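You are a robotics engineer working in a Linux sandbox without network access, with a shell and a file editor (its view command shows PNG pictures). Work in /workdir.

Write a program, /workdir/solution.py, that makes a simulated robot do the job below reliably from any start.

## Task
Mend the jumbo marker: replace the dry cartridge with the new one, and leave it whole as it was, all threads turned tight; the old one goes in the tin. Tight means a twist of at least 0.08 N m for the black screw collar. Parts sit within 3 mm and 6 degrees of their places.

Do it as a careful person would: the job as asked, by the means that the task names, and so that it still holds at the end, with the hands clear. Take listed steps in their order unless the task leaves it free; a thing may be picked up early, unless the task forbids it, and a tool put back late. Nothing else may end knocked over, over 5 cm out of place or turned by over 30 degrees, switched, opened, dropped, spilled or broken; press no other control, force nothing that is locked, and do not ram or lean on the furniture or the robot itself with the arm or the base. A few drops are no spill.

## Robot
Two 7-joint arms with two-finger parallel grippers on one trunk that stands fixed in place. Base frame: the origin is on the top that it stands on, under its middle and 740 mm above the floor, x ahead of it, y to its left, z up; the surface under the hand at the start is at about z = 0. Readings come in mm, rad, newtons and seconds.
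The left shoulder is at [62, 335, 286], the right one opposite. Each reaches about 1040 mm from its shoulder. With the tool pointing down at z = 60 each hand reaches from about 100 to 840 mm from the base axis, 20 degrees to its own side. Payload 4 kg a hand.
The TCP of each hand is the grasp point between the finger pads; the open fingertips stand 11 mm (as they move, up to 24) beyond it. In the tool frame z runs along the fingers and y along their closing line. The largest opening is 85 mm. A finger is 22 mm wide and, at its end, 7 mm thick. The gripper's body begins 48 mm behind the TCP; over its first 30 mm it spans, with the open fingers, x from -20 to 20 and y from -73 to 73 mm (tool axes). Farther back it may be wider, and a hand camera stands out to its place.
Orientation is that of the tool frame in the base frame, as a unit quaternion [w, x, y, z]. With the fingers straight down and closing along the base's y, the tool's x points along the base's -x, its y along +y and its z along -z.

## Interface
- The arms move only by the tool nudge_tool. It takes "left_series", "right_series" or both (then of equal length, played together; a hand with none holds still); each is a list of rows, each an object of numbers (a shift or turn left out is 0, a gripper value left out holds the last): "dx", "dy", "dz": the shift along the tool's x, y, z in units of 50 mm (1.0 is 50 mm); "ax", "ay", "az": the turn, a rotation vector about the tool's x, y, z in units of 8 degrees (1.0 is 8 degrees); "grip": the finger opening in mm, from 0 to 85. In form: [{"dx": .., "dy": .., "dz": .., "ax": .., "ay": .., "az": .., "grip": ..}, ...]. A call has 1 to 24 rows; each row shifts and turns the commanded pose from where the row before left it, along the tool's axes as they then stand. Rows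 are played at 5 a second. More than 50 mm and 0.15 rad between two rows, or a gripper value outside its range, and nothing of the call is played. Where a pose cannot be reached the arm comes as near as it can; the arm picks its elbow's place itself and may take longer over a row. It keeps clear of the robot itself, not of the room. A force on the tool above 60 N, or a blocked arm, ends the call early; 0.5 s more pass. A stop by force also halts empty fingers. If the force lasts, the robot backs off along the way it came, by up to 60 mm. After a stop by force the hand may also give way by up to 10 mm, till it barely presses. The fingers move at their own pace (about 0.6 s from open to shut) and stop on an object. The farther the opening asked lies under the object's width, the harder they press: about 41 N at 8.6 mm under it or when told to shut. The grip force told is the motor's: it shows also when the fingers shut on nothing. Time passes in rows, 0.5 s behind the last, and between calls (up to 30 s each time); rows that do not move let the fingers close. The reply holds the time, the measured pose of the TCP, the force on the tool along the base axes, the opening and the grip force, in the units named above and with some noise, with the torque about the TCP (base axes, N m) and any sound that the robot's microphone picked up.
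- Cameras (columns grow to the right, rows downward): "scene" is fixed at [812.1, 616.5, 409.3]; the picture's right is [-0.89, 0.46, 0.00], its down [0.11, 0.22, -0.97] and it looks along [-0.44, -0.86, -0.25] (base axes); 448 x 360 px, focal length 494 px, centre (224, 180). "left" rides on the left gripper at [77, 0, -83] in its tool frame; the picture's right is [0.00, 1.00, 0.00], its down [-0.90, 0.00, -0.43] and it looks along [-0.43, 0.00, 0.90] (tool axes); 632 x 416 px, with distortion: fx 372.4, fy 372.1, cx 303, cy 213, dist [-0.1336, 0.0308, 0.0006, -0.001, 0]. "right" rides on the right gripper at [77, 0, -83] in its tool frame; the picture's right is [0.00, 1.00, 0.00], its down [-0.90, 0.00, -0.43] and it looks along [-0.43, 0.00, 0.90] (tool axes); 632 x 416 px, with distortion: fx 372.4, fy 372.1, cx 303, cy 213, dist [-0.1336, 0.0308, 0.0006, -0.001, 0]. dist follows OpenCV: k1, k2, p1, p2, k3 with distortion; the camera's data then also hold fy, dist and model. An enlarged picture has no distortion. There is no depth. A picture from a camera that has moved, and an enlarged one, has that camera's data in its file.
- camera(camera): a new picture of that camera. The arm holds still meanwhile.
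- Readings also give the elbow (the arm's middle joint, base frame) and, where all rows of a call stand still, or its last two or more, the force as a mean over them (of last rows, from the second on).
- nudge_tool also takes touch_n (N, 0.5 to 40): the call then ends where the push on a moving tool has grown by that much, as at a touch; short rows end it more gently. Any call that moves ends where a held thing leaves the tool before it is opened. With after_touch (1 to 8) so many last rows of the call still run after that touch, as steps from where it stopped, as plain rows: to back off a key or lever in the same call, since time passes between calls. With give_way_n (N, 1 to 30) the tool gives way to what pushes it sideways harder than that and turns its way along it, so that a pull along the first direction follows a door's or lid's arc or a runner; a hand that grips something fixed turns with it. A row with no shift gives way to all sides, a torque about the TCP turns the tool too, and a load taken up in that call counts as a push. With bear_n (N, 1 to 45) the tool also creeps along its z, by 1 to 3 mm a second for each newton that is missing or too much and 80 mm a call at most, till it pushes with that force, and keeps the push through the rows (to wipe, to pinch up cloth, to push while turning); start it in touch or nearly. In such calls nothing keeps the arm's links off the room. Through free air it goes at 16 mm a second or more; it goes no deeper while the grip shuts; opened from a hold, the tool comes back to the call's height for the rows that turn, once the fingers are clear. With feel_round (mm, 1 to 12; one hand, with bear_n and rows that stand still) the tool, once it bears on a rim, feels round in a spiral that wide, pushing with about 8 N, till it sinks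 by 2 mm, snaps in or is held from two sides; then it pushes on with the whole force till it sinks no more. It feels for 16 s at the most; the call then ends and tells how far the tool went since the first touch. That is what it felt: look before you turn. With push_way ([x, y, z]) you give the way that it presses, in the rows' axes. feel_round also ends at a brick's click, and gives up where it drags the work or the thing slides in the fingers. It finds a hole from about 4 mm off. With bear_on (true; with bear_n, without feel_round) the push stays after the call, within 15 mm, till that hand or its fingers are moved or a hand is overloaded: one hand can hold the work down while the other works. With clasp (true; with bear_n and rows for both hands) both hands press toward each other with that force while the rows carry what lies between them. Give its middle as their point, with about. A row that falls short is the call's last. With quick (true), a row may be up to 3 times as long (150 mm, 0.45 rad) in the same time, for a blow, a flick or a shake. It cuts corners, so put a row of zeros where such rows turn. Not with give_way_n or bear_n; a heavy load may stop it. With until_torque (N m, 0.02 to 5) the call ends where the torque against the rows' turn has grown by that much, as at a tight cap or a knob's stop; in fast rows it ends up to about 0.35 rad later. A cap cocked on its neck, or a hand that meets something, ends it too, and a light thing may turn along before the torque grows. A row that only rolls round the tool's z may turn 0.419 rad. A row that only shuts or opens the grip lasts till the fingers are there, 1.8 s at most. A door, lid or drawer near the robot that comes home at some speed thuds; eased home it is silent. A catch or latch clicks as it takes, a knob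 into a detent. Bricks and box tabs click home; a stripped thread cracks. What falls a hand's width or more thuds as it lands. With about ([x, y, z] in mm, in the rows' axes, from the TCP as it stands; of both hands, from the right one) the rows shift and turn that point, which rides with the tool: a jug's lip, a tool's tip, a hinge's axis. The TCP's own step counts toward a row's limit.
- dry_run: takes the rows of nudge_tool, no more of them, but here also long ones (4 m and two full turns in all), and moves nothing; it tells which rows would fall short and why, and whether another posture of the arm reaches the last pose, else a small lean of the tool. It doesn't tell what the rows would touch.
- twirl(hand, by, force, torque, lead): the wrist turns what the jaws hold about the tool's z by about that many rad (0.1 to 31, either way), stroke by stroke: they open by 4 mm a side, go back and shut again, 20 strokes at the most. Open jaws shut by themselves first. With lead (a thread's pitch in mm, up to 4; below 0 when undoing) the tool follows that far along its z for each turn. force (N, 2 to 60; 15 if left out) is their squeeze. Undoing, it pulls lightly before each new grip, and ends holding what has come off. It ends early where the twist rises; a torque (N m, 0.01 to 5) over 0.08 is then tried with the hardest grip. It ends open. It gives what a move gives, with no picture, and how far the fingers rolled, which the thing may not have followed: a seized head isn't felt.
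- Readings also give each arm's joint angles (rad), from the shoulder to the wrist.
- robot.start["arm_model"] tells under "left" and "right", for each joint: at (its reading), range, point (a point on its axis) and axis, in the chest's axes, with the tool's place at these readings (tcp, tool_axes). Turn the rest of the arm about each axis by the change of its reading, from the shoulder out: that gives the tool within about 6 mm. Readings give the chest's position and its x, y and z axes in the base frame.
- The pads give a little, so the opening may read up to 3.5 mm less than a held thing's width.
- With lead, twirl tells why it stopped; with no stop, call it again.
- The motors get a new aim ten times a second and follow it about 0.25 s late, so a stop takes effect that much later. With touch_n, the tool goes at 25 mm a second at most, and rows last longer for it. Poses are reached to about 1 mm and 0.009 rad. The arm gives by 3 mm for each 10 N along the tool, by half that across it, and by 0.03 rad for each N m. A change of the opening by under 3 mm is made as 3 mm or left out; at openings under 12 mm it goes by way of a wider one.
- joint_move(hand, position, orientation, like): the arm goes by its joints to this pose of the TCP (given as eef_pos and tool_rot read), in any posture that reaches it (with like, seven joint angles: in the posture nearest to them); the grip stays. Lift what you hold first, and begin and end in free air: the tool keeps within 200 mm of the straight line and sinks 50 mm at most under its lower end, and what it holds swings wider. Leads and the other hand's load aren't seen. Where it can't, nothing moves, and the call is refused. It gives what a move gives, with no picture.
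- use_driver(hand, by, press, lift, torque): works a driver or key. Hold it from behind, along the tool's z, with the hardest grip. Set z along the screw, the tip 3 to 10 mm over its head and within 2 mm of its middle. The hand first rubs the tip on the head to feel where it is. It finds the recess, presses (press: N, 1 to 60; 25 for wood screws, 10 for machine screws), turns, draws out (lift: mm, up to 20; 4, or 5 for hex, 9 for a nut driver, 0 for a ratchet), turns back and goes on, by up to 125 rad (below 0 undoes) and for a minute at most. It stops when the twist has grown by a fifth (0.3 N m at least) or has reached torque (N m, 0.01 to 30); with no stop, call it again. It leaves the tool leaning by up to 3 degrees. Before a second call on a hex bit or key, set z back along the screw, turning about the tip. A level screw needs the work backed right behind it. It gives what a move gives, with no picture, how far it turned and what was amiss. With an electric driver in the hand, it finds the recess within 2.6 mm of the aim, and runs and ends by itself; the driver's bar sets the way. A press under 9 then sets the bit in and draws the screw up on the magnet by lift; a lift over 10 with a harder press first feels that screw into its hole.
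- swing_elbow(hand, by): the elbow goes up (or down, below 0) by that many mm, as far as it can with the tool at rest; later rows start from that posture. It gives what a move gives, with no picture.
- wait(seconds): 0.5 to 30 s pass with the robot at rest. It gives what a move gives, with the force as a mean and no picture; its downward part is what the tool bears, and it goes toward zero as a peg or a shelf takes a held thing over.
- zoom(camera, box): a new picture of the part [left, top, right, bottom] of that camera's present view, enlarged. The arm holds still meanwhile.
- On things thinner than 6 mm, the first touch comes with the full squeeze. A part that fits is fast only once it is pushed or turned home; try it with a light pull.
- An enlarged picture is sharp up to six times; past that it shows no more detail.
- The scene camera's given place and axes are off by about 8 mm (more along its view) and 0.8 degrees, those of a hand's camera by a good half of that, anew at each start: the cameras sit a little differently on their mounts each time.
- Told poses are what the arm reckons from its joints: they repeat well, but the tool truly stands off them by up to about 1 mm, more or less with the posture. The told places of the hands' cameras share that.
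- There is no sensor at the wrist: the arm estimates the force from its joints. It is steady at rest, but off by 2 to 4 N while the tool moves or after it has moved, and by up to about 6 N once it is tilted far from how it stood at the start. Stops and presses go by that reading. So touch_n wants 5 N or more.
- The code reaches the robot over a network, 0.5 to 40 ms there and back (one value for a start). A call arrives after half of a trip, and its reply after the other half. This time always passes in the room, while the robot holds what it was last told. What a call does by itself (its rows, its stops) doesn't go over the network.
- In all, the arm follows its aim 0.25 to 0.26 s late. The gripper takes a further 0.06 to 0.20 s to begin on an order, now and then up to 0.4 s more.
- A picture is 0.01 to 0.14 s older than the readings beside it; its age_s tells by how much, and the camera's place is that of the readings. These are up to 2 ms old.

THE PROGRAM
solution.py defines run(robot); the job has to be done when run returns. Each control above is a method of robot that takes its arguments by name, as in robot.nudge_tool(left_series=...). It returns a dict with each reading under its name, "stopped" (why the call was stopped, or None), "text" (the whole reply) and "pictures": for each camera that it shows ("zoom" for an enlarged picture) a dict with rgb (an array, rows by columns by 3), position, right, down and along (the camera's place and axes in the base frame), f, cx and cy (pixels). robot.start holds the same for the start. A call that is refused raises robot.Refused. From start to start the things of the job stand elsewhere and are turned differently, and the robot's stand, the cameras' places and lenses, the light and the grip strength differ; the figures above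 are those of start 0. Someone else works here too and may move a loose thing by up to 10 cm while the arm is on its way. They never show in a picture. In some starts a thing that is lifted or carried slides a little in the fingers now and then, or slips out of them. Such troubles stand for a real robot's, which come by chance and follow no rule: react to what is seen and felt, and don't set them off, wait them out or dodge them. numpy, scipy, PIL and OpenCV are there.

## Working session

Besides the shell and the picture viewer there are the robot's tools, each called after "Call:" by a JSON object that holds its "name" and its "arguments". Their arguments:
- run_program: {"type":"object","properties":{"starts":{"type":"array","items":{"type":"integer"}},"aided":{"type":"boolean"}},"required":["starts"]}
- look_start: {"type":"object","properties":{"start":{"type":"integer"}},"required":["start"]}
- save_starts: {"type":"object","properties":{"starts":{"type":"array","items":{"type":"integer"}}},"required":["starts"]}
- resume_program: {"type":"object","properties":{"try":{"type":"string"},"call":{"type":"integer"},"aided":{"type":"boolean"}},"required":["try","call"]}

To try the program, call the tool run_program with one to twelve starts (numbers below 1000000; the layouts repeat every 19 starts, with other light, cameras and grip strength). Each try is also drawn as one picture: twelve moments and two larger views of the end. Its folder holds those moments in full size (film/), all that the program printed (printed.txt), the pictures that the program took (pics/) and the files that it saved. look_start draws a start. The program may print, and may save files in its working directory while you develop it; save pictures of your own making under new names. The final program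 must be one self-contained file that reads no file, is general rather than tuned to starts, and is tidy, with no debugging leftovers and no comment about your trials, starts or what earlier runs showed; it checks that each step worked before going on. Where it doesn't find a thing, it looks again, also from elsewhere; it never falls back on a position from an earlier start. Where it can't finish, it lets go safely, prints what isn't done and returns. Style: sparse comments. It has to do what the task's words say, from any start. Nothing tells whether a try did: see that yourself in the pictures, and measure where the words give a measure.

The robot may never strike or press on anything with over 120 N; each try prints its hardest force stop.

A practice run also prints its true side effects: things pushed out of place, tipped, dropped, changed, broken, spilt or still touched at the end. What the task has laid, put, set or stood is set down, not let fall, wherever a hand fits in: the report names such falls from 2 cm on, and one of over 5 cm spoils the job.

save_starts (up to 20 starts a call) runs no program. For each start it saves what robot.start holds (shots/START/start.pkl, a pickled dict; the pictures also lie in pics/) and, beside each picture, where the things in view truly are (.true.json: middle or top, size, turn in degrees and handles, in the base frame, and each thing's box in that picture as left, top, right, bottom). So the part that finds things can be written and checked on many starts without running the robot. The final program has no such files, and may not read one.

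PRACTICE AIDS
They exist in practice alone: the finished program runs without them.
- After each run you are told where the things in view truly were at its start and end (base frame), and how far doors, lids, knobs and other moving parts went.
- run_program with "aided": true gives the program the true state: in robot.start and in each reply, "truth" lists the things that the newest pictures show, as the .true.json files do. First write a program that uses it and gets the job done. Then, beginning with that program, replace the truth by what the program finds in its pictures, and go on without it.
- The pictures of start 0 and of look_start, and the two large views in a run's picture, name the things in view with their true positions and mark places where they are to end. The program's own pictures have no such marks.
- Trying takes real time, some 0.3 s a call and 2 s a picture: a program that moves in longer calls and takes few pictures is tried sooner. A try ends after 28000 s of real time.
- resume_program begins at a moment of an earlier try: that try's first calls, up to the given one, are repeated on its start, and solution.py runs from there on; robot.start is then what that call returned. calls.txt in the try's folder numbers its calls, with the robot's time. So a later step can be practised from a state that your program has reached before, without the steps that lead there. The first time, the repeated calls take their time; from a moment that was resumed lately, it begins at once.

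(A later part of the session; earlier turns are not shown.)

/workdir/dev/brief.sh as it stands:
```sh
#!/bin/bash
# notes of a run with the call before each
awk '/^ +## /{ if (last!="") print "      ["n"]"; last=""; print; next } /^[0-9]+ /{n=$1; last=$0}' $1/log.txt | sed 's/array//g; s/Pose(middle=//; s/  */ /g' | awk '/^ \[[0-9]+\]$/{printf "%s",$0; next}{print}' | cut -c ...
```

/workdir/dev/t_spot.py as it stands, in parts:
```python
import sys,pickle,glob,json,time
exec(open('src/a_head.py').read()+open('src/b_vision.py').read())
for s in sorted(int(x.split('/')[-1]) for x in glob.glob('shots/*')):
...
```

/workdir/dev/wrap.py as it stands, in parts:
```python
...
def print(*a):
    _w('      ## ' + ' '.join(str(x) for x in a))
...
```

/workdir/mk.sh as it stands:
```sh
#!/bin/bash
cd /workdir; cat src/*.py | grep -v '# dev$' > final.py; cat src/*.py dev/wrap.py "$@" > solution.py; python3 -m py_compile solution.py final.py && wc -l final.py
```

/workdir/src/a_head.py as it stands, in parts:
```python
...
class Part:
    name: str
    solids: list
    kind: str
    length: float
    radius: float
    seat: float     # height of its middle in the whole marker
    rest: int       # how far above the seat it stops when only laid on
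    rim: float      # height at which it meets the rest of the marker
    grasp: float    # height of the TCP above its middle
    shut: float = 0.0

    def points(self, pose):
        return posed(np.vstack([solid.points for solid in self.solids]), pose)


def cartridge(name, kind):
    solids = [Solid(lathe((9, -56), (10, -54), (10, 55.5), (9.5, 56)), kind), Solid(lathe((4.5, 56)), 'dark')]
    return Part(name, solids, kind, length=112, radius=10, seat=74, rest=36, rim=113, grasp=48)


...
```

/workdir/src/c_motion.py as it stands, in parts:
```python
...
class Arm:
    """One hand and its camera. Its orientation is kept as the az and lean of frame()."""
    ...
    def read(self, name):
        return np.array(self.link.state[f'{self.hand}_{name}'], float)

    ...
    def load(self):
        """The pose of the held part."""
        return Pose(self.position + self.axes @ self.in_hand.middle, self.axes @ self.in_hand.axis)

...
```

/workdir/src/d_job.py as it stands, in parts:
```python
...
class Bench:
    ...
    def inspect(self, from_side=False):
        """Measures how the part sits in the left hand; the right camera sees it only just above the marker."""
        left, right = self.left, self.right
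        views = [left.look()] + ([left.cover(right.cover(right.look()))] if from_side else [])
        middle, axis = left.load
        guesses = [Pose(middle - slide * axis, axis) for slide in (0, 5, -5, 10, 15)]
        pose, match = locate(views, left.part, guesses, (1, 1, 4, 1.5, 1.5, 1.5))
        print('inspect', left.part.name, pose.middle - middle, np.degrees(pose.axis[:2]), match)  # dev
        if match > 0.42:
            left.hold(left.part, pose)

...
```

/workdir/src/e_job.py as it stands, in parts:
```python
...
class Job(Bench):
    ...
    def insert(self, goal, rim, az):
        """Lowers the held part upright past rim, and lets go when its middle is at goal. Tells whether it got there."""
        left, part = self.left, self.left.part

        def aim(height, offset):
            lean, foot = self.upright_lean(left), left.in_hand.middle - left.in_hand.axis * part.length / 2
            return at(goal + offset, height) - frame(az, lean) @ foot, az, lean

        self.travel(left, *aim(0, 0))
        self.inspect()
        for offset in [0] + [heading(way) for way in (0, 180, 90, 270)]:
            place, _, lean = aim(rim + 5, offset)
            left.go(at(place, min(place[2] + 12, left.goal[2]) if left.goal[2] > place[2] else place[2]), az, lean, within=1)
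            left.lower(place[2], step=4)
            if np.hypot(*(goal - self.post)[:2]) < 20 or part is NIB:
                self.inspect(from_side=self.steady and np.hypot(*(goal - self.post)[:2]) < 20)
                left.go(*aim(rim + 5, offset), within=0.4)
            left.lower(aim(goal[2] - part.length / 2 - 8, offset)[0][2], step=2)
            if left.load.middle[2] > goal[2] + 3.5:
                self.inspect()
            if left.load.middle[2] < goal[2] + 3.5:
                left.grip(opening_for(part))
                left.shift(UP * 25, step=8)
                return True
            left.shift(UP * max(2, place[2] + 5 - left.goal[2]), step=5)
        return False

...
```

```bash
cd /workdir && grep -E "^(17[0-9]|18[0-9]) " runs/023_start2/log.txt | cut -c1-200; grep -E "^(17[0-9]|18[0-9]|19[0-9]) .*touch" runs/023_start{17,22}/log.txt | sed 's/>>.*{/{/' | cut -c1-200
```

```text
170 nud r t252 [479.9,-8.1,81.9] az-74.8 ln-80.2 F[2.2,-1.6,0.1] Tz0.11 w50.3 g0 oz269.4 oT0.03 
171 nud r t252 [480.9,-7.3,81.6] az-74.8 ln-80.2 F[2.2,-1.3,-0.2] Tz0.24 w50.3 g0 oz269.5 oT0.03 
172 nud r t253 [480.8,-7.7,81.5] az-74.9 ln-80.2 F[2.2,-1.3,-0.2] Tz0.24 w50.3 g0 oz269.5 oT0.03 
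173 nud r t255 [481.7,-8.3,81.9] az-74.9 ln-80.2 F[2.4,-1.2,-0.1] Tz0.17 w28.9 g31 oz269.5 oT0.03 
174 nud l t256 [478.9,-0.6,244.3] az15.1 ln-0.0 F[1.5,1.3,-1.1] Tz-0.05 w19.6 g31 oz81.9 oT0.15    {NEW(479,0,197,90,0)}
175 cam l
176 nud l t257 [479.7,-0.8,231.4] az14.9 ln-0.0 F[-0.2,0.6,0.8] Tz0.07 w19.6 g31 oz81.9 oT0.16    {NEW(480,-1,184,90,0)}
177 nud l t259 [480.1,-0.6,220.2] az14.9 ln-0.0 F[0.8,0.7,2.1] Tz0.14 w19.6 g31 oz81.9 oT0.15 touch=6.0   {NEW(480,-1,173,90,0)}
178 cam l
179 cam r
180 nud l t260 [480.1,-0.6,220.3] az14.9 ln-0.0 F[0.8,0.6,2.2] Tz0.14 w19.6 g31 oz81.9 oT0.17 
181 nud l t260 [478.6,-0.7,221.3] az14.9 ln-0.0 F[0.7,0.6,0.8] Tz0.1 w19.6 g31 oz81.9 oT0.16    {NEW(478,-1,174,90,0)}
182 nud l t261 [479.1,-1.3,220.2] az14.9 ln-0.0 F[1.4,-0.1,0.2] Tz0.08 w19.6 g31 oz81.9 oT0.15    {NEW(479,-1,173,90,0)}
183 nud l t262 [479.1,-0.8,213.1] az14.9 ln-0.0 F[1.1,0.7,1.1] Tz0.11 w19.6 g31 oz81.9 oT0.23 touch=6.0 >> stopped in row 5 (left hand): the force on the tool changed by as much as was asked; the comm
184 cam l
185 nud l t264 [479.3,-1.4,225.4] az14.9 ln-0.0 F[-0.2,0.5,-1.2] Tz-0.09 w19.6 g31 oz81.9 oT0.32    {NEW(479,-1,178,90,0) BAR(480,0,63,90,0)}
186 nud l t264 [481.3,-0.8,225.4] az14.9 ln-0.0 F[-0.5,-2.1,-0.8] Tz-0.03 w19.6 g31 oz81.9 oT0.32    {NEW(481,-1,178,90,0) BAR(479,0,63,90,0)}
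187 nud l t265 [480.8,-0.2,219.6] az14.9 ln-0.0 F[0.5,-0.4,0.0] Tz0.01 w19.6 g30 oz81.9 oT0.32 touch=6.0   {NEW(481,0,172,90,0)}
188 cam l
189 cam r
runs/023_start17/log.txt:176 nud l t281 [374.2,47.5,221.6] az14.9 ln0.1 F[1.1,1.3,0.4] Tz0.07 w19.6 g37 oz81.3 oT0.03 touch=6.0   {NEW(374,48,173,45,0)}
runs/023_start17/log.txt:180 nud l t284 [374.5,48.0,213.8] az14.9 ln0.1 F[0.4,0.8,-1.0] Tz0.03 w19.6 g37 oz81.3 oT-0.05 touch=6.0 {NEW(374,48,165,45,0) BAR(374,49,63,45,0)}
runs/023_start17/log.txt:184 nud l t286 [375.4,47.6,222.0] az14.9 ln0.1 F[0.9,-1.3,-1.5] Tz0.13 w19.6 g37 oz81.3 oT0.2 touch=6.0   {NEW(376,48,174,45,0)}
runs/023_start17/log.txt:188 nud l t289 [374.7,47.8,214.3] az14.8 ln0.1 F[1.2,-0.5,0.5] Tz0.14 w19.6 g36 oz81.3 oT0.17 touch=6.0 {NEW(375,48,166,45,0) BAR(374,49,63,45,0)}
runs/023_start17/log.txt:192 nud l t292 [373.1,47.8,221.3] az14.8 ln0.1 F[0.6,-0.9,-0.2] Tz0.13 w19.6 g36 oz81.3 oT-0.18 touch=6.0   {NEW(373,48,173,45,0)}
runs/023_start17/log.txt:196 nud l t294 [373.5,48.2,213.7] az14.9 ln0.2 F[1.4,0.4,-0.5] Tz0.15 w19.6 g37 oz81.4 oT-0.17 touch=6.0 {NEW(374,49,165,45,0)}
runs/023_start22/log.txt:184 nud l t257 [431.0,0.3,220.6] az15.2 ln0.2 F[0.4,-0.7,3.4] Tz-0.12 w19.7 g35 oz81.5 oT0.21 touch=6.0   {NEW(431,0,172,90,0)}
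runs/023_start22/log.txt:189 nud l t260 [431.0,0.4,212.9] az15.2 ln0.1 F[0.9,-0.2,1.6] Tz0.01 w19.7 g35 oz81.6 oT0.26 touch=6.0 {NEW(431,0,165,90,0)}
runs/023_start22/log.txt:193 nud l t263 [432.2,-0.1,221.5] az15.2 ln0.2 F[0.4,-0.6,2.5] Tz-0.03 w19.7 g35 oz81.5 oT0.22 touch=6.0   {NEW(432,0,173,90,0)}
```

```bash
cd /workdir && python3 - <<'E'
p='src/a_head.py'; s=open(p).read()
s=s.replace("    shut: float = 0.0\n","    push: float = 6.0\n    shut: float = 0.0\n").replace("rim=113, grasp=48)","rim=113, grasp=48, push=32)")
open(p,'w').write(s)
p='src/e_job.py'; s=open(p).read()
s=s.replace("- 8, offset)[0][2], step=2)","- 8, offset)[0][2], part.push, step=2)")
open(p,'w').write(s)
E
cat > dev/inject.py <<'E'


# dev: lets a part fall in mid-carry. PLAN maps a start's fingerprint index to (part, n-th long carrying move, share of the move)
import zlib
def inject(plans):
    global _run
    base = _run
    def go(robot):
        key = zlib.crc32(robot.start['pictures']['scene']['rgb'].tobytes()) % 997
        todo = list(plans(key)); print('inject', key, todo); count = {}
        play = Arm.play
        def rigged(self, rows, **o):
            way = sum(np.hypot(np.hypot(r.get('dx', 0), r.get('dy', 0)), r.get('dz', 0)) for r in rows) * 50
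            flat = np.linalg.norm((sum(np.array([r.get(k, 0) for k in ('dx', 'dy', 'dz')]) for r in rows) * 50 @ self.aim.T)[:2])
            if self.part and flat > 55:
                n = count[self.part.name] = count.get(self.part.name, 0) + 1
                for name, k, share in todo:
                    if self.part.name.startswith(name) and k == n:
                        rows = [dict(r) for r in rows]; rows[int(share * (len(rows) - 1))]['grip'] = self.width + 14; print('DROPPING', name)
            return play(self, rows, **o)
        Arm.play = rigged
        base(robot)
    _run = go
E
./mk.sh
```

```text
1118 final.py
```

Call:
{"name": "run_program", "arguments": {"starts": [2,17,22], "aided": true}}

```text
start 2: the program ran to its end; ended at 484 s after 325 calls; force stops 0; side effects: none; picture: runs/024_start2/film.png
truly, at the start (base frame, mm): cartridge middle [474.0, 170.0, 69.0], turned 90.0 degrees; black screw collar middle [480.0, 0.0, 122.0], turned 90.0 degrees; jumbo marker cap middle [480.0, 0.0, 150.0], turned 90.0 degrees; tin top [510.0, -210.0, 13.0], turned 90.0 degrees; jumbo marker barrel middle [480.0, 0.0, 63.0], turned 90.0 degrees; tin middle [510.0, -210.0, 23.0], turned 90.0 degrees; refill work board middle [510.0, 0.0, 22.0], turned 90.0 degrees; jumbo marker leaflet middle [231.0, -30.0, 133.0], turned 88.0 degrees
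truly, at the end (base frame, mm): black screw collar middle [480.0, -1.0, 122.0], turned -156.0 degrees; jumbo marker cap middle [480.0, -1.0, 150.0], turned 90.0 degrees; dry cartridge middle [512.0, -211.0, 23.0], turned 22.0 degrees; tin top [510.0, -210.0, 13.0], turned 90.0 degrees; jumbo marker barrel middle [480.0, -1.0, 63.0], turned 83.0 degrees; tin middle [510.0, -210.0, 23.0], turned 90.0 degrees; refill work board middle [510.0, 0.0, 22.0], turned 90.0 degrees; jumbo marker leaflet middle [231.0, -30.0, 133.0], turned 88.0 degrees

start 17: the program ran to its end; ended at 508 s after 327 calls; force stops 0; side effects: none; picture: runs/024_start17/film.png
truly, at the start (base frame, mm): cartridge middle [491.0, 174.0, 69.0], turned 45.0 degrees; black screw collar middle [375.0, 49.0, 122.0], turned 45.0 degrees; jumbo marker cap middle [375.0, 49.0, 150.0], turned 45.0 degrees; tin top [247.0, -120.0, 13.0], turned 45.0 degrees; jumbo marker leaflet middle [273.0, 299.0, 133.0], turned 43.0 degrees; jumbo marker barrel middle [375.0, 49.0, 63.0], turned 45.0 degrees; tin middle [247.0, -120.0, 23.0], turned 45.0 degrees; refill work board middle [396.0, 28.0, 22.0], turned 45.0 degrees
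truly, at the end (base frame, mm): black screw collar middle [374.0, 49.0, 122.0], turned 154.0 degrees; jumbo marker cap middle [374.0, 49.0, 150.0], turned 46.0 degrees; dry cartridge middle [247.0, -122.0, 23.0], turned -26.0 degrees; jumbo marker barrel middle [374.0, 49.0, 63.0], turned 33.0 degrees; refill work board middle [395.0, 28.0, 22.0], turned 45.0 degrees; tin middle [247.0, -120.0, 23.0], turned 45.0 degrees; jumbo marker leaflet middle [273.0, 299.0, 133.0], turned 43.0 degrees

start 22: the program ran to its end; ended at 478 s after 320 calls; force stops 0; side effects: none; picture: runs/024_start22/film.png
truly, at the start (base frame, mm): cartridge middle [424.0, 170.0, 69.0], turned 90.0 degrees; black screw collar middle [430.0, 0.0, 122.0], turned 90.0 degrees; jumbo marker cap middle [430.0, 0.0, 150.0], turned 90.0 degrees; tin top [460.0, -210.0, 13.0], turned 90.0 degrees; jumbo marker barrel middle [430.0, 0.0, 63.0], turned 90.0 degrees; jumbo marker leaflet middle [178.0, -26.0, 133.0], turned 93.0 degrees; refill work board middle [460.0, 0.0, 22.0], turned 90.0 degrees; tin middle [460.0, -210.0, 23.0], turned 90.0 degrees
truly, at the end (base frame, mm): black screw collar middle [431.0, 0.0, 122.0], turned -154.0 degrees; jumbo marker cap middle [431.0, 0.0, 150.0], turned 90.0 degrees; dry cartridge middle [462.0, -211.0, 23.0], turned 22.0 degrees; tin top [460.0, -210.0, 13.0], turned 90.0 degrees; jumbo marker barrel middle [431.0, 0.0, 63.0], turned 87.0 degrees; tin middle [460.0, -210.0, 23.0], turned 90.0 degrees; refill work board middle [460.0, 0.0, 22.0], turned 90.0 degrees; jumbo marker leaflet middle [178.0, -26.0, 133.0], turned 93.0 degrees
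```

```bash
cd /workdir; dev/brief.sh runs/024_start17 110 | tail -22; grep -h -E "heard|twi" runs/024_start*/log.txt | sed 's/F\[.*oT//' | cut -c1-170; python3 dev/slides.py runs/024_start*; cat runs/024_start17/printed.txt; ls runs/024_start17
```

```text
 [140] ## tin 0.7401494 [ 246.01 -120.81 36. ] 44
 [142] ## tin 0.67979616 [ 247.01 -119.81 36. ] 44
 [151] ## tin 0.8279762 [ 248.01 -121.31 36. ] 44
 [153] ## refind new cartridge [-0.64 0.39 0.02] 0.8732394366197183
 [172] ## inspect new cartridge [-0.56 -0.14 0.66] [-0.47 -0.26] 0.7797619047619048
 [177] ## inspect new cartridge [-0.36 -0.29 0.2 ] [-0.3 -0.21] 0.8603773584905661
 [188] ## sight new cartridge [-1.51 -1.3 37.2 ] 0.9085714285714286
 [198] ## sight new cartridge [-0.62 -2. 0.79] 0.5071428571428571
 [200] ## refind nib [-0.87 0.07 -0.01] 0.75
 [211] ## inspect nib [ 1.22 -0.17 0.4 ] [-0.91 -0.53] 0.8833333333333333
 [215] ## inspect nib [-1.29 0.16 0.78] [ 0.67 -0.46] 0.6881720430107527
 [226] ## sight nib [-0.92 -1.77 0.18] 0.8389830508474576
 [228] ## refind collar [ 2.72 -2.2 -0.03] 0.8653846153846154
 [241] ## inspect collar [ 0.78 -0.34 -0.16] [0.41 0.33] 0.8135593220338984
 [246] ## inspect collar [-1.43 -0.35 0.54] [1.07 0.46] 0.7247706422018348
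 [257] ## sight collar [-0.93 -1.54 6.99] 0.5676567656765676
 [287] ## sight collar [-0.65 -1.98 0.5 ] 0.575
 [289] ## refind cap [-2.52 -0.95 -0.01] 0.96875
 [299] ## inspect cap [-0.85 -0.74 -1.13] [1.91 0.39] 0.5967741935483871
 [303] ## inspect cap [-1.75 -0.95 1.84] [ 0.3 -1.72] 0.7149532710280374
 [313] ## sight cap [-0.72 -2.11 1.68] 0.8850574712643678
 [322] ## sight cap [-0.44 -3.06 0.44] 0.8522727272727273
37 nud l t54 [371.9,48.4,190.8] az15.1 ln-0.1 0.1  >> heard: pop   {CAP(373,49,181,46,1) BAR(374,50,63,46,1)}
281 twi l t446 [375.0,48.4,127.3] az48.0 ln-0.2 -0.11  >> fingers rolled: 3.386 | strokes: 3 | stopped: the twist at the wrist rose to the torque asked for   {NEW(375,48,
282 twi l t457 [375.0,48.2,127.4] az41.6 ln-0.1 -0.08  >> fingers rolled: 0.035 | strokes: 2 | stopped: the twist at the wrist rose to the torque asked for   {NEW(375,48,
317 nud l t500 [373.0,45.9,193.0] az15.1 ln-0.0 -0.04 touch=30 >> heard: snap | stopped in row 17 (left hand): the force on the tool changed by as much as was asked; the 
38 nud l t54 [478.1,-0.7,190.2] az14.7 ln0.1 0.09  >> heard: pop   {COL(480,0,122,90,0) CAP(480,0,180,90,0)}
282 twi l t430 [479.6,-0.7,126.8] az40.4 ln-0.2 0.11  >> fingers rolled: 3.316 | strokes: 3 | stopped: the twist at the wrist rose to the torque asked for   {NEW(480,-1,7
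283 twi l t442 [480.0,-0.7,126.8] az37.1 ln-0.3 0.17  >> fingers rolled: 0.0 | strokes: 2 | stopped: the twist at the wrist rose to the torque asked for   {NEW(480,-1,74,
315 nud l t476 [480.1,-2.7,192.3] az14.9 ln0.1 0.24 touch=30 >> heard: snap | stopped in row 19 (left hand): the force on the tool changed by as much as was asked; the co
33 nud l t50 [430.8,1.6,189.9] az14.8 ln0.1 -0.02  >> heard: pop   {COL(431,0,122,90,0) CAP(431,1,180,90,0)}
277 twi l t424 [431.7,0.4,126.6] az40.1 ln-0.3 -0.01  >> fingers rolled: 3.683 | strokes: 3 | stopped: the twist at the wrist rose to the torque asked for   {NEW(431,-1,7
278 twi l t436 [432.0,0.5,126.6] az39.2 ln-0.3 0.07  >> fingers rolled: 0.017 | strokes: 2 | stopped: the twist at the wrist rose to the torque asked for   {NEW(431,-1,74
310 nud l t470 [431.4,-0.4,192.4] az14.9 ln-0.0 0.02 touch=30 >> heard: snap | stopped in row 19 (left hand): the force on the tool changed by as much as was asked; the c
runs/024_start17
   300l CAP [ 1.  1. 10.  0.]->[ 1.  0. 10.  2.] F-1.3
runs/024_start2
runs/024_start22
   148r DRY [ 2.  1.  5. 89.]->[ 0.  2.  8. 90.] F0.2
   210l NIB [-1. -0. 19.  1.]->[-0. -1. 22.  1.] F2.5
calls.txt
film
film.png
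log.txt
pics
printed.txt
solution.py
```

View /workdir/runs/024_start17/film.png

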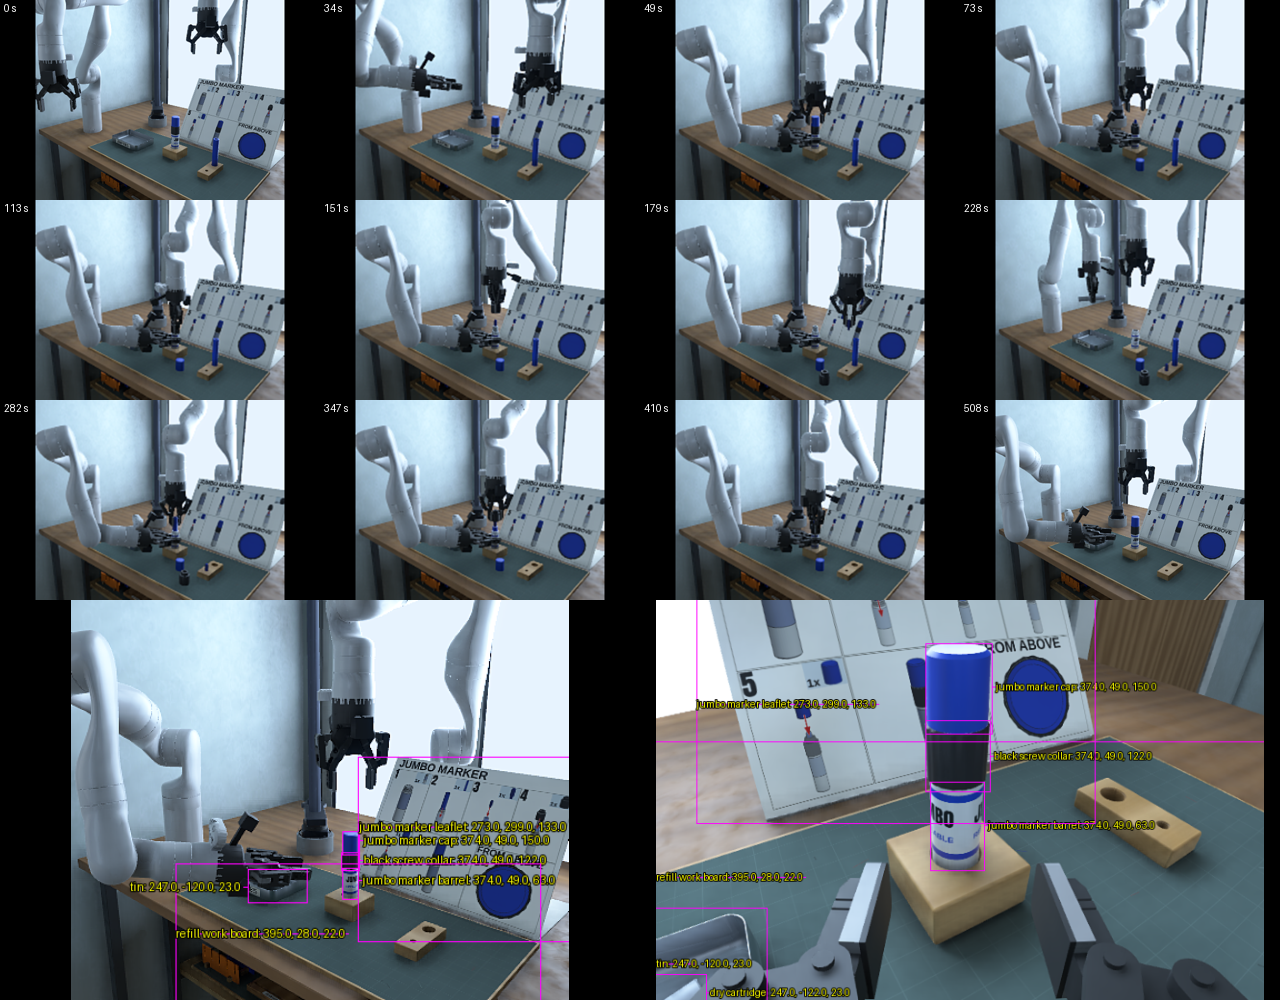

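```bash
cd /workdir && grep -E "^(3[89]|4[0-5]|7[6-9]|8[0-4]) " runs/024_start17/log.txt | sed 's/>>.*{/{/; s/F\[.*oT//' | cut -c1-130; python3 - <<'E'
import pickle,zlib,glob,re
print({int(re.findall(r'\d+',f)[0]): zlib.crc32(pickle.load(open(f,'rb'))['pictures']['scene']['rgb'].tobytes())%997 for f in sorted(glob.glob('shots/*/start.pkl'))})
import numpy as np, cv2
s=pickle.load(open('shots/2/start.pkl','rb'))
print(np.abs(cv2.imread('runs/024_start2/pics/000_scene.png')[...,::-1].astype(int)-s['pictures']['scene']['rgb']).max())
print({int(re.findall(r'\d+',f)[0]): tuple(pickle.load(open(f,'rb'))['pictures']['scene']['position']) for f in sorted(glob.glob('shots/[1-4]/start.pkl'))})
E
```

```text
38 dry l   {CAP(373,49,180,46,1)}
39 nud l t55 [371.6,48.4,210.0] az15.1 ln-0.1 0.09    {CAP(373,49,200,46,1)}
40 nud l t60 [479.8,55.5,209.9] az-164.9 ln0.1 0.1    {CAP(478,56,199,-134,1)}
41 cam l   {NIB(373,49,138,43,1)}
42 nud l t62 [481.7,55.3,52.9] az-165.1 ln0.1 0.09    {NIB(373,49,139,43,1) CAP(480,56,42,-135,1) BAR(374,50,64,46,1)}
43 nud l t63 [481.6,55.0,40.9] az-165.1 ln0.1 0.1 touch=6.0   {NIB(373,49,138,43,1) CAP(480,55,30,-135,1) BAR(374,50,63,46,1)}
44 nud l t64 [481.3,55.0,37.7] az-165.1 ln0.1 0.11 touch=6.0 {CAP(479,55,27,-135,0)}
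45 nud l t65 [481.3,55.0,37.7] az-165.1 ln0.1 0.1 
76 dry l
77 nud l t151 [372.2,49.1,210.4] az-75.3 ln-0.1 0.12    {COL(373,48,205,167,0)}
78 nud l t152 [562.1,58.6,209.8] az-75.3 ln0.0 0.07    {NIB(373,49,139,43,0) COL(562,58,203,167,0) BAR(374,50,64,46,0)}
79 cam l   {COL(562,57,203,167,0) DRY(374,49,75,46,0)}
80 nud l t154 [563.6,57.9,50.8] az-75.3 ln0.0 0.08    {COL(563,57,44,167,0)}
81 nud l t155 [563.8,58.0,39.6] az-75.3 ln-0.1 0.08 touch=6.0   {NIB(373,49,138,43,0) COL(564,57,33,167,0) DRY(374,49,74,46,0) BAR
82 nud l t157 [564.1,58.2,35.7] az-75.3 ln-0.1 0.07 touch=6.0 {COL(564,57,30,167,0)}
83 nud l t158 [564.1,58.2,35.7] az-75.3 ln-0.1 0.08 
84 nud l t159 [563.3,58.2,61.3] az-75.5 ln-0.1 0.07 
{0: 806, 1: 346, 10: 222, 11: 856, 12: 493, 13: 904, 14: 990, 15: 713, 16: 676, 17: 716, 18: 809, 19: 493, 2: 733, 20: 504, 21: 788, 22: 882, 23: 597, 24: 100, 25: 137, 26: 561, 27: 963, 28: 469, 29: 317, 3: 499, 30: 664, 31: 85, 32: 739, 33: 382, 34: 852, 35: 589, 36: 51, 37: 856, 4: 191, 5: 28, 55: 781, 6: 762, 7: 543, 8: 651, 9: 895}
0
{1: (np.float64(951.9), np.float64(581.3), np.float64(357.1)), 2: (np.float64(1026.1), np.float64(506.7), np.float64(393.5)), 3: (np.float64(940.4), np.float64(567.7), np.float64(352.3)), 4: (np.float64(845.5), np.float64(561.7), np.float64(492.5))}
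```

```bash
cd /workdir && sed -i 's/pose, match = locate(views, left.part, guesses, (1, 1, 4, 1.5, 1.5, 1.5))/play = 1.5 if from_side else 0.3\n        pose, match = locate(views, left.part, guesses, (play, play, 4, 1.5, 1.5, 1.5))/' src/d_job.py && cat > dev/q1.py <<'E'
inject(lambda key: {346: [('cap', 1, .5)], 733: [('cap', 2, .4)], 499: [('collar', 1, .4)], 191: [('collar', 2, .5)], 28: [('nib', 1, .5)], 762: [('nib', 2, .5)], 543: [('dry', 1, .2)], 651: [('new', 2, .4)]}.get(key, []))
E
./mk.sh dev/inject.py dev/q1.py
```

```text
1119 final.py
```

Call:
{"name": "run_program", "arguments": {"starts": [1,2,3,4,5,6,7,8], "aided": true}}

```text
start 1: the program ran to its end; ended at 482 s after 325 calls; force stops 0; side effects: none; picture: runs/025_start1/film.png
truly, at the start (base frame, mm): cartridge middle [424.0, 170.0, 69.0], turned 90.0 degrees; black screw collar middle [430.0, 0.0, 122.0], turned 90.0 degrees; jumbo marker cap middle [430.0, 0.0, 150.0], turned 90.0 degrees; tin top [460.0, -210.0, 13.0], turned 90.0 degrees; jumbo marker barrel middle [430.0, 0.0, 63.0], turned 90.0 degrees; jumbo marker leaflet middle [184.0, 8.0, 133.0], turned 92.0 degrees; tin middle [460.0, -210.0, 23.0], turned 90.0 degrees; refill work board middle [460.0, 0.0, 22.0], turned 90.0 degrees
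truly, at the end (base frame, mm): black screw collar middle [431.0, 0.0, 122.0], turned -153.0 degrees; jumbo marker cap middle [431.0, 0.0, 150.0], turned 90.0 degrees; dry cartridge middle [457.0, -206.0, 23.0], turned 22.0 degrees; tin top [460.0, -210.0, 13.0], turned 90.0 degrees; jumbo marker barrel middle [431.0, 0.0, 63.0], turned 88.0 degrees; tin middle [460.0, -210.0, 23.0], turned 90.0 degrees; refill work board middle [460.0, 0.0, 22.0], turned 90.0 degrees; jumbo marker leaflet middle [184.0, 8.0, 133.0], turned 92.0 degrees

start 2: the program ran to its end; ended at 546 s after 374 calls; force stops 0; side effects: none; picture: runs/025_start2/film.png
truly, at the start (base frame, mm): cartridge middle [474.0, 170.0, 69.0], turned 90.0 degrees; black screw collar middle [480.0, 0.0, 122.0], turned 90.0 degrees; jumbo marker cap middle [480.0, 0.0, 150.0], turned 90.0 degrees; tin top [510.0, -210.0, 13.0], turned 90.0 degrees; jumbo marker barrel middle [480.0, 0.0, 63.0], turned 90.0 degrees; tin middle [510.0, -210.0, 23.0], turned 90.0 degrees; refill work board middle [510.0, 0.0, 22.0], turned 90.0 degrees; jumbo marker leaflet middle [231.0, -30.0, 133.0], turned 88.0 degrees
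truly, at the end (base frame, mm): black screw collar middle [480.0, -1.0, 122.0], turned -155.0 degrees; jumbo marker cap middle [480.0, -1.0, 150.0], turned -150.0 degrees; dry cartridge middle [511.0, -212.0, 23.0], turned 22.0 degrees; tin top [510.0, -210.0, 13.0], turned 90.0 degrees; jumbo marker barrel middle [480.0, -1.0, 63.0], turned 86.0 degrees; tin middle [510.0, -210.0, 23.0], turned 90.0 degrees; refill work board middle [510.0, -1.0, 22.0], turned 90.0 degrees; jumbo marker leaflet middle [231.0, -30.0, 133.0], turned 88.0 degrees

start 3: the program ran to its end; ended at 496 s after 331 calls; force stops 0; side effects: none; picture: runs/025_start3/film.png
truly, at the start (base frame, mm): cartridge middle [424.0, 170.0, 69.0], turned 90.0 degrees; black screw collar middle [430.0, 0.0, 122.0], turned 90.0 degrees; jumbo marker cap middle [430.0, 0.0, 150.0], turned 90.0 degrees; tin top [460.0, -210.0, 13.0], turned 90.0 degrees; jumbo marker barrel middle [430.0, 0.0, 63.0], turned 90.0 degrees; refill work board middle [460.0, 0.0, 22.0], turned 90.0 degrees; jumbo marker leaflet middle [178.0, -26.0, 133.0], turned 93.0 degrees; tin middle [460.0, -210.0, 23.0], turned 90.0 degrees
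truly, at the end (base frame, mm): black screw collar middle [429.0, -1.0, 122.0], turned -152.0 degrees; jumbo marker cap middle [429.0, -1.0, 150.0], turned 90.0 degrees; dry cartridge middle [460.0, -212.0, 23.0], turned 22.0 degrees; tin top [459.0, -210.0, 13.0], turned 90.0 degrees; jumbo marker barrel middle [429.0, -1.0, 63.0], turned 88.0 degrees; tin middle [459.0, -210.0, 23.0], turned 90.0 degrees; refill work board middle [459.0, 0.0, 22.0], turned 90.0 degrees; jumbo marker leaflet middle [178.0, -26.0, 133.0], turned 93.0 degrees

start 4: the program ran to its end; ended at 553 s after 455 calls; force stops 0; side effects: none; picture: runs/025_start4/film.png
truly, at the start (base frame, mm): cartridge middle [424.0, 170.0, 69.0], turned 90.0 degrees; black screw collar middle [430.0, 0.0, 122.0], turned 90.0 degrees; jumbo marker cap middle [430.0, 0.0, 150.0], turned 90.0 degrees; tin top [460.0, -210.0, 13.0], turned 90.0 degrees; jumbo marker leaflet middle [175.0, -43.0, 133.0], turned 87.0 degrees; jumbo marker barrel middle [430.0, 0.0, 63.0], turned 90.0 degrees; tin middle [460.0, -210.0, 23.0], turned 90.0 degrees; refill work board middle [460.0, 0.0, 22.0], turned 90.0 degrees
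truly, at the end (base frame, mm): cartridge middle [406.0, 47.0, 74.0], turned 99.0 degrees; felt nib middle [448.0, 218.0, 37.0], turned 174.0 degrees; black screw collar middle [526.0, 184.0, 30.0], turned -142.0 degrees; jumbo marker cap middle [473.0, 121.0, 27.0], turned 94.0 degrees; dry cartridge middle [449.0, -170.0, 23.0], turned 22.0 degrees; tin top [452.0, -171.0, 13.0], turned 94.0 degrees; jumbo marker barrel middle [406.0, 48.0, 63.0], turned 95.0 degrees; refill work board middle [435.0, 50.0, 22.0], turned 94.0 degrees; tin middle [452.0, -171.0, 23.0], turned 94.0 degrees

start 5: the program ran to its end; ended at 550 s after 346 calls; force stops 0; side effects: none; picture: runs/025_start5/film.png
truly, at the start (base frame, mm): cartridge middle [424.0, 220.0, 69.0], turned 90.0 degrees; black screw collar middle [430.0, 50.0, 122.0], turned 90.0 degrees; jumbo marker cap middle [430.0, 50.0, 150.0], turned 90.0 degrees; tin top [460.0, -160.0, 13.0], turned 90.0 degrees; tin middle [460.0, -160.0, 23.0], turned 90.0 degrees; jumbo marker barrel middle [430.0, 50.0, 63.0], turned 90.0 degrees; refill work board middle [460.0, 50.0, 22.0], turned 90.0 degrees; jumbo marker leaflet middle [183.0, 52.0, 133.0], turned 92.0 degrees
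truly, at the end (base frame, mm): cartridge middle [431.0, 49.0, 74.0], turned 94.0 degrees; black screw collar middle [431.0, 49.0, 122.0], turned -150.0 degrees; jumbo marker cap middle [431.0, 49.0, 150.0], turned 90.0 degrees; dry cartridge middle [456.0, -163.0, 23.0], turned 22.0 degrees; tin top [460.0, -160.0, 13.0], turned 90.0 degrees; jumbo marker barrel middle [431.0, 49.0, 63.0], turned 90.0 degrees; tin middle [460.0, -160.0, 23.0], turned 90.0 degrees; refill work board middle [460.0, 50.0, 22.0], turned 90.0 degrees; jumbo marker leaflet middle [183.0, 52.0, 133.0], turned 92.0 degrees

start 6: the program ran to its end; ended at 259 s after 182 calls; force stops 0; side effects: none; picture: runs/025_start6/film.png
truly, at the start (base frame, mm): cartridge middle [424.0, 220.0, 69.0], turned 90.0 degrees; black screw collar middle [430.0, 50.0, 122.0], turned 90.0 degrees; jumbo marker cap middle [430.0, 50.0, 150.0], turned 90.0 degrees; tin top [460.0, -160.0, 13.0], turned 90.0 degrees; tin middle [460.0, -160.0, 23.0], turned 90.0 degrees; jumbo marker barrel middle [430.0, 50.0, 63.0], turned 90.0 degrees; jumbo marker leaflet middle [180.0, 9.0, 133.0], turned 87.0 degrees; refill work board middle [460.0, 50.0, 22.0], turned 90.0 degrees
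truly, at the end (base frame, mm): cartridge middle [370.0, 141.0, 65.0], turned 165.0 degrees; felt nib middle [476.0, 221.0, 37.0], turned 90.0 degrees; black screw collar middle [554.0, 189.0, 30.0], turned -150.0 degrees; jumbo marker cap middle [500.0, 130.0, 27.0], turned 90.0 degrees; dry cartridge middle [460.0, -159.0, 23.0], turned 22.0 degrees; tin top [459.0, -160.0, 13.0], turned 90.0 degrees; jumbo marker barrel middle [429.0, 50.0, 63.0], turned 90.0 degrees; refill work board middle [459.0, 50.0, 22.0], turned 90.0 degrees; jumbo marker leaflet middle [180.0, 9.0, 133.0], turned 87.0 degrees; tin middle [459.0, -160.0, 23.0], turned 90.0 degrees

start 7: the program ran to its end; ended at 267 s after 201 calls; force stops 0; side effects: dry cartridge was dropped, not set down; picture: runs/025_start7/film.png
truly, at the start (base frame, mm): cartridge middle [474.0, 170.0, 69.0], turned 90.0 degrees; black screw collar middle [480.0, 0.0, 122.0], turned 90.0 degrees; jumbo marker cap middle [480.0, 0.0, 150.0], turned 90.0 degrees; tin top [510.0, -210.0, 13.0], turned 90.0 degrees; jumbo marker barrel middle [480.0, 0.0, 63.0], turned 90.0 degrees; jumbo marker leaflet middle [229.0, -17.0, 133.0], turned 88.0 degrees; refill work board middle [510.0, 0.0, 22.0], turned 90.0 degrees; tin middle [510.0, -210.0, 23.0], turned 90.0 degrees
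truly, at the end (base frame, mm): cartridge middle [474.0, 170.0, 69.0], turned 90.0 degrees; felt nib middle [526.0, 169.0, 37.0], turned 89.0 degrees; black screw collar middle [606.0, 140.0, 30.0], turned -150.0 degrees; jumbo marker cap middle [551.0, 79.0, 27.0], turned 90.0 degrees; dry cartridge middle [433.0, -92.0, 19.0], turned 61.0 degrees; tin top [510.0, -210.0, 13.0], turned 90.0 degrees; jumbo marker barrel middle [481.0, 0.0, 63.0], turned 90.0 degrees; jumbo marker leaflet middle [229.0, -17.0, 133.0], turned 88.0 degrees; tin middle [510.0, -210.0, 23.0], turned 90.0 degrees; refill work board middle [510.0, 0.0, 22.0], turned 90.0 degrees

start 8: the program ran to its end; ended at 275 s after 196 calls; force stops 0; side effects: none; picture: runs/025_start8/film.png
truly, at the start (base frame, mm): cartridge middle [424.0, 170.0, 69.0], turned 90.0 degrees; black screw collar middle [430.0, 0.0, 122.0], turned 90.0 degrees; jumbo marker cap middle [430.0, 0.0, 150.0], turned 90.0 degrees; tin top [460.0, -210.0, 13.0], turned 90.0 degrees; tin middle [460.0, -210.0, 23.0], turned 90.0 degrees; jumbo marker barrel middle [430.0, 0.0, 63.0], turned 90.0 degrees; jumbo marker leaflet middle [174.0, -28.0, 133.0], turned 88.0 degrees; refill work board middle [460.0, 0.0, 22.0], turned 90.0 degrees
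truly, at the end (base frame, mm): cartridge middle [460.0, 101.0, 65.0], turned 105.0 degrees; felt nib middle [476.0, 170.0, 37.0], turned 89.0 degrees; black screw collar middle [555.0, 141.0, 30.0], turned -150.0 degrees; jumbo marker cap middle [500.0, 79.0, 27.0], turned 90.0 degrees; dry cartridge middle [459.0, -208.0, 23.0], turned 23.0 degrees; tin top [460.0, -210.0, 13.0], turned 90.0 degrees; jumbo marker barrel middle [430.0, 0.0, 63.0], turned 90.0 degrees; refill work board middle [460.0, 0.0, 22.0], turned 90.0 degrees; jumbo marker leaflet middle [174.0, -28.0, 133.0], turned 88.0 degrees; tin middle [460.0, -210.0, 23.0], turned 90.0 degrees
```

```bash
cd /workdir; for s in 1 2 3 4 5 6 7 8; do echo == $s; dev/brief.sh runs/025_start$s 170 | grep -E "inject|DROP|lost|spotted|examined|votes|Stopped|Trace|Error" | head -14; grep -A12 Traceback runs/025_start$s/log.txt | tail -4; done
```

```text
== 1
 ## inject 156 []
== 2
 ## inject 733 [('cap', 2, 0.4)]
 [297] ## DROPPING cap
 [298] ## lost cap [481.3 -1.6 210.2]
 [312] ## spotted cap 0.8643804 [546.8 73.9 24.2] 20
 [320] ## examined ([544.25, 73.44, 26.45]), axis=([0., 0., 1.])) 1.0
 [328] ## votes [4. 2.63] ([544.33, 73.4 , 26.59]), axis=([0., 0., 1.])) 1.0
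== 3
 ## inject 493 []
== 4
 ## inject 184 []
 [214] ## lost nib [478.1 170.5 80.6]
 [223] ## spotted nib 0.43391964 [482.6 167.5 15. ] 0
 [231] ## examined ([484.05, 167.71, 38.24]), axis=([-0. , 0.01, 1. ])) 0.8074074074074075
 [239] ## votes [3.29 2.57] ([484.1 , 167.66, 38.22]), axis=([-0., -0., 1.])) 0.7925925925925926
 [248] ## lost nib [483.4 167.8 83.1]
 [255] ## spotted nib 0.42891318 [478.9 172.3 15. ] 0
 [263] ## examined ([481.22, 171.97, 38.01]), axis=([-0., 0., 1.])) 0.8014705882352942
 [271] ## votes [3.25 2.67] ([481.21, 171.83, 37.94]), axis=([-0., 0., 1.])) 0.8074074074074075
 [280] ## lost nib [481.6 170.9 81. ]
 [287] ## spotted nib 0.55199933 [486.1 97.4 15. ] 40
 [295] ## examined ([481.77, 99.89, 24.39]), axis=([0.04, 0.05, 1. ])) 0.3358208955223881
 ## spotted nib 0.432211 [469.6 182.9 15. ] 0
 [303] ## examined ([471.95, 181.9 , 38.21]), axis=([-0., 0., 1.])) 0.8088235294117647
== 5
 ## inject 28 [('nib', 1, 0.5)]
 [94] ## DROPPING nib
 [95] ## lost nib [476.1 219.7 210. ]
 [103] ## spotted nib 0.856533 [432.6 165.7 15. ] 96
 [111] ## examined ([432.1 , 167.26, 16.22]), axis=([-0.14, 0.99, -0.01])) 0.9536423841059603
 [119] ## votes [3.09 2.01] ([432.1 , 167.11, 16.25]), axis=([-0.14, 0.99, -0.02])) 0.7482993197278912
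== 6
 ## inject 762 [('nib', 2, 0.5)]
 [172] ## Stopped: it found no way there; nothing moved. Not done: fit the new cartridge, fit the nib, fit the collar, fit the cap.
== 7
 ## inject 543 [('dry', 1, 0.2)]
 [157] ## DROPPING dry
 [158] ## lost dry cartridge [ 511.2 -203.4 219.8]
 [165] ## spotted dry cartridge 0.6434781 [430.7 -88.9 19. ] 152
 [174] ## examined ([431.59, -89.94, 19.48]), axis=([ 0.87, -0.49, 0.01])) 0.8646288209606987
 [180] ## votes [1.8 1.81] ([434.65, -91.37, 18.94]), axis=([-0.88, 0.48, 0.02])) 0.8445378151260504
 [197] ## Stopped: the dry cartridge lies where it cannot be taken. Not done: lay the dry cartridge in the tin, fit the new cartridge, fit the nib, fit the collar, fit th
== 8
 ## inject 651 [('new', 2, 0.4)]
 [181] ## DROPPING new
 [182] ## lost new cartridge [432.2 0.4 245. ]
 [192] ## Stopped: it found no way there; nothing moved. Not done: fit the new cartridge, fit the nib, fit the collar, fit the cap.
```

```bash
cd /workdir && grep "BOARD" runs/025_start4/log.txt | sed 's/>>.*{/{/' | cut -c1-230 | head -20
```

```text
start   {NEW(424,170,69,90,0) COL(430,0,122,90,0) CAP(430,0,150,90,0) LEAF(175,-43,133,87,0) BAR(430,0,63,90,0) TIN(460,-210,23,90,0) BOARD(460,0,22,90,0)}
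247 nud l t345 [484.3,166.7,58.2] az-45.0 ln0.0 F[-4.3,1.4,3.8] Tz0.09 w11.8 g7 oz330.2 oT0.01    {NEW(429,2,74,95,0) NIB(482,170,37,170,0) COL(555,142,30,-149,0) CAP(500,81,27,90,0) BOARD(459,3,22,90,0) BAR(429,2,63,91,0) TIN(460
248 nud l t347 [483.4,167.8,83.1] az-45.0 ln0.0 F[0.0,-1.0,-1.6] Tz0.05 w10.4 g0 oz330.2 oT0.01    {NEW(429,3,74,95,0) NIB(481,171,37,170,0) COL(554,143,30,-149,0) CAP(498,82,27,91,0) BAR(428,4,63,91,0) BOARD(458,4,22,90,0) TIN(45
279 nud l t380 [482.4,169.7,56.8] az-44.7 ln-0.3 F[2.4,-4.5,-0.2] Tz0.15 w11.8 g8 oz330.2 oT0.02    {NEW(425,8,74,96,0) NIB(476,176,37,170,0) COL(550,147,30,-148,0) CAP(494,86,27,92,0) DRY(457,-203,23,19,90) BOARD(455,9,22,91,0) B
280 nud l t381 [481.6,170.9,81.0] az-44.7 ln0.0 F[-0.5,1.5,-1.1] Tz-0.02 w9.6 g0 oz330.2 oT0.01    {NEW(422,13,74,96,0) NIB(471,181,37,171,0) COL(546,151,30,-147,0) CAP(491,90,27,92,0) DRY(456,-198,23,20,90) BAR(422,13,63,92,0) BO
319 nud l t420 [472.2,178.3,58.3] az-75.2 ln-0.2 F[3.4,-4.9,3.3] Tz0.15 w11.1 g11 oz330.2 oT0.11    {NEW(421,22,74,96,0) NIB(469,191,37,172,0) COL(544,160,30,-146,0) CAP(489,99,27,92,0) DRY(455,-191,23,20,90) BOARD(450,23,22,91,0)
320 nud l t422 [470.9,181.8,81.9] az-74.5 ln-0.1 F[-1.5,1.5,-0.6] Tz-0.07 w10.0 g0 oz330.2 oT0.14    {NEW(419,28,74,97,0) NIB(467,197,37,172,0) COL(542,165,30,-146,0) CAP(488,103,27,92,0) DRY(454,-187,23,20,90) BAR(419,28,63,93,0)
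360 nud l t464 [469.1,197.2,58.4] az-225.3 ln-0.2 F[0.1,-0.9,-1.3] Tz-0.17 w11.8 g13 oz330.1 oT0.05    {NEW(417,33,74,98,0) NIB(464,202,37,172,0) COL(539,169,30,-145,0) CAP(485,109,27,93,0) BOARD(446,35,22,92,0) BAR(417,34,63,94,0
361 nud l t466 [468.2,198.1,82.8] az-225.3 ln-0.0 F[0.6,0.2,-0.9] Tz-0.02 w9.2 g0 oz330.1 oT0.04    {NEW(413,39,74,98,0) NIB(458,208,37,173,0) COL(535,174,30,-144,0) CAP(480,113,27,93,0) BAR(413,39,63,94,0) BOARD(442,41,22,93,0) L
400 nud l t504 [459.6,206.0,58.6] az-225.5 ln0.0 F[0.3,-2.3,2.0] Tz0.01 w8.5 g1 oz330.1 oT0.06    {NEW(407,47,74,99,0) NIB(449,217,37,174,0) COL(527,183,30,-142,0) CAP(474,121,27,94,0) BOARD(436,49,22,94,0) BAR(406,47,63,95,0) LEA
401 nud l t506 [460.5,206.5,58.7] az-225.3 ln0.0 F[-1.0,1.2,-1.1] Tz0.0 w28.5 g0 oz330.1 oT0.03    {NEW(406,47,74,99,0) NIB(448,218,37,174,0) COL(526,184,30,-142,0) CAP(473,121,27,94,0) BOARD(435,50,22,94,0) BAR(406,48,63,95,0) TI
```

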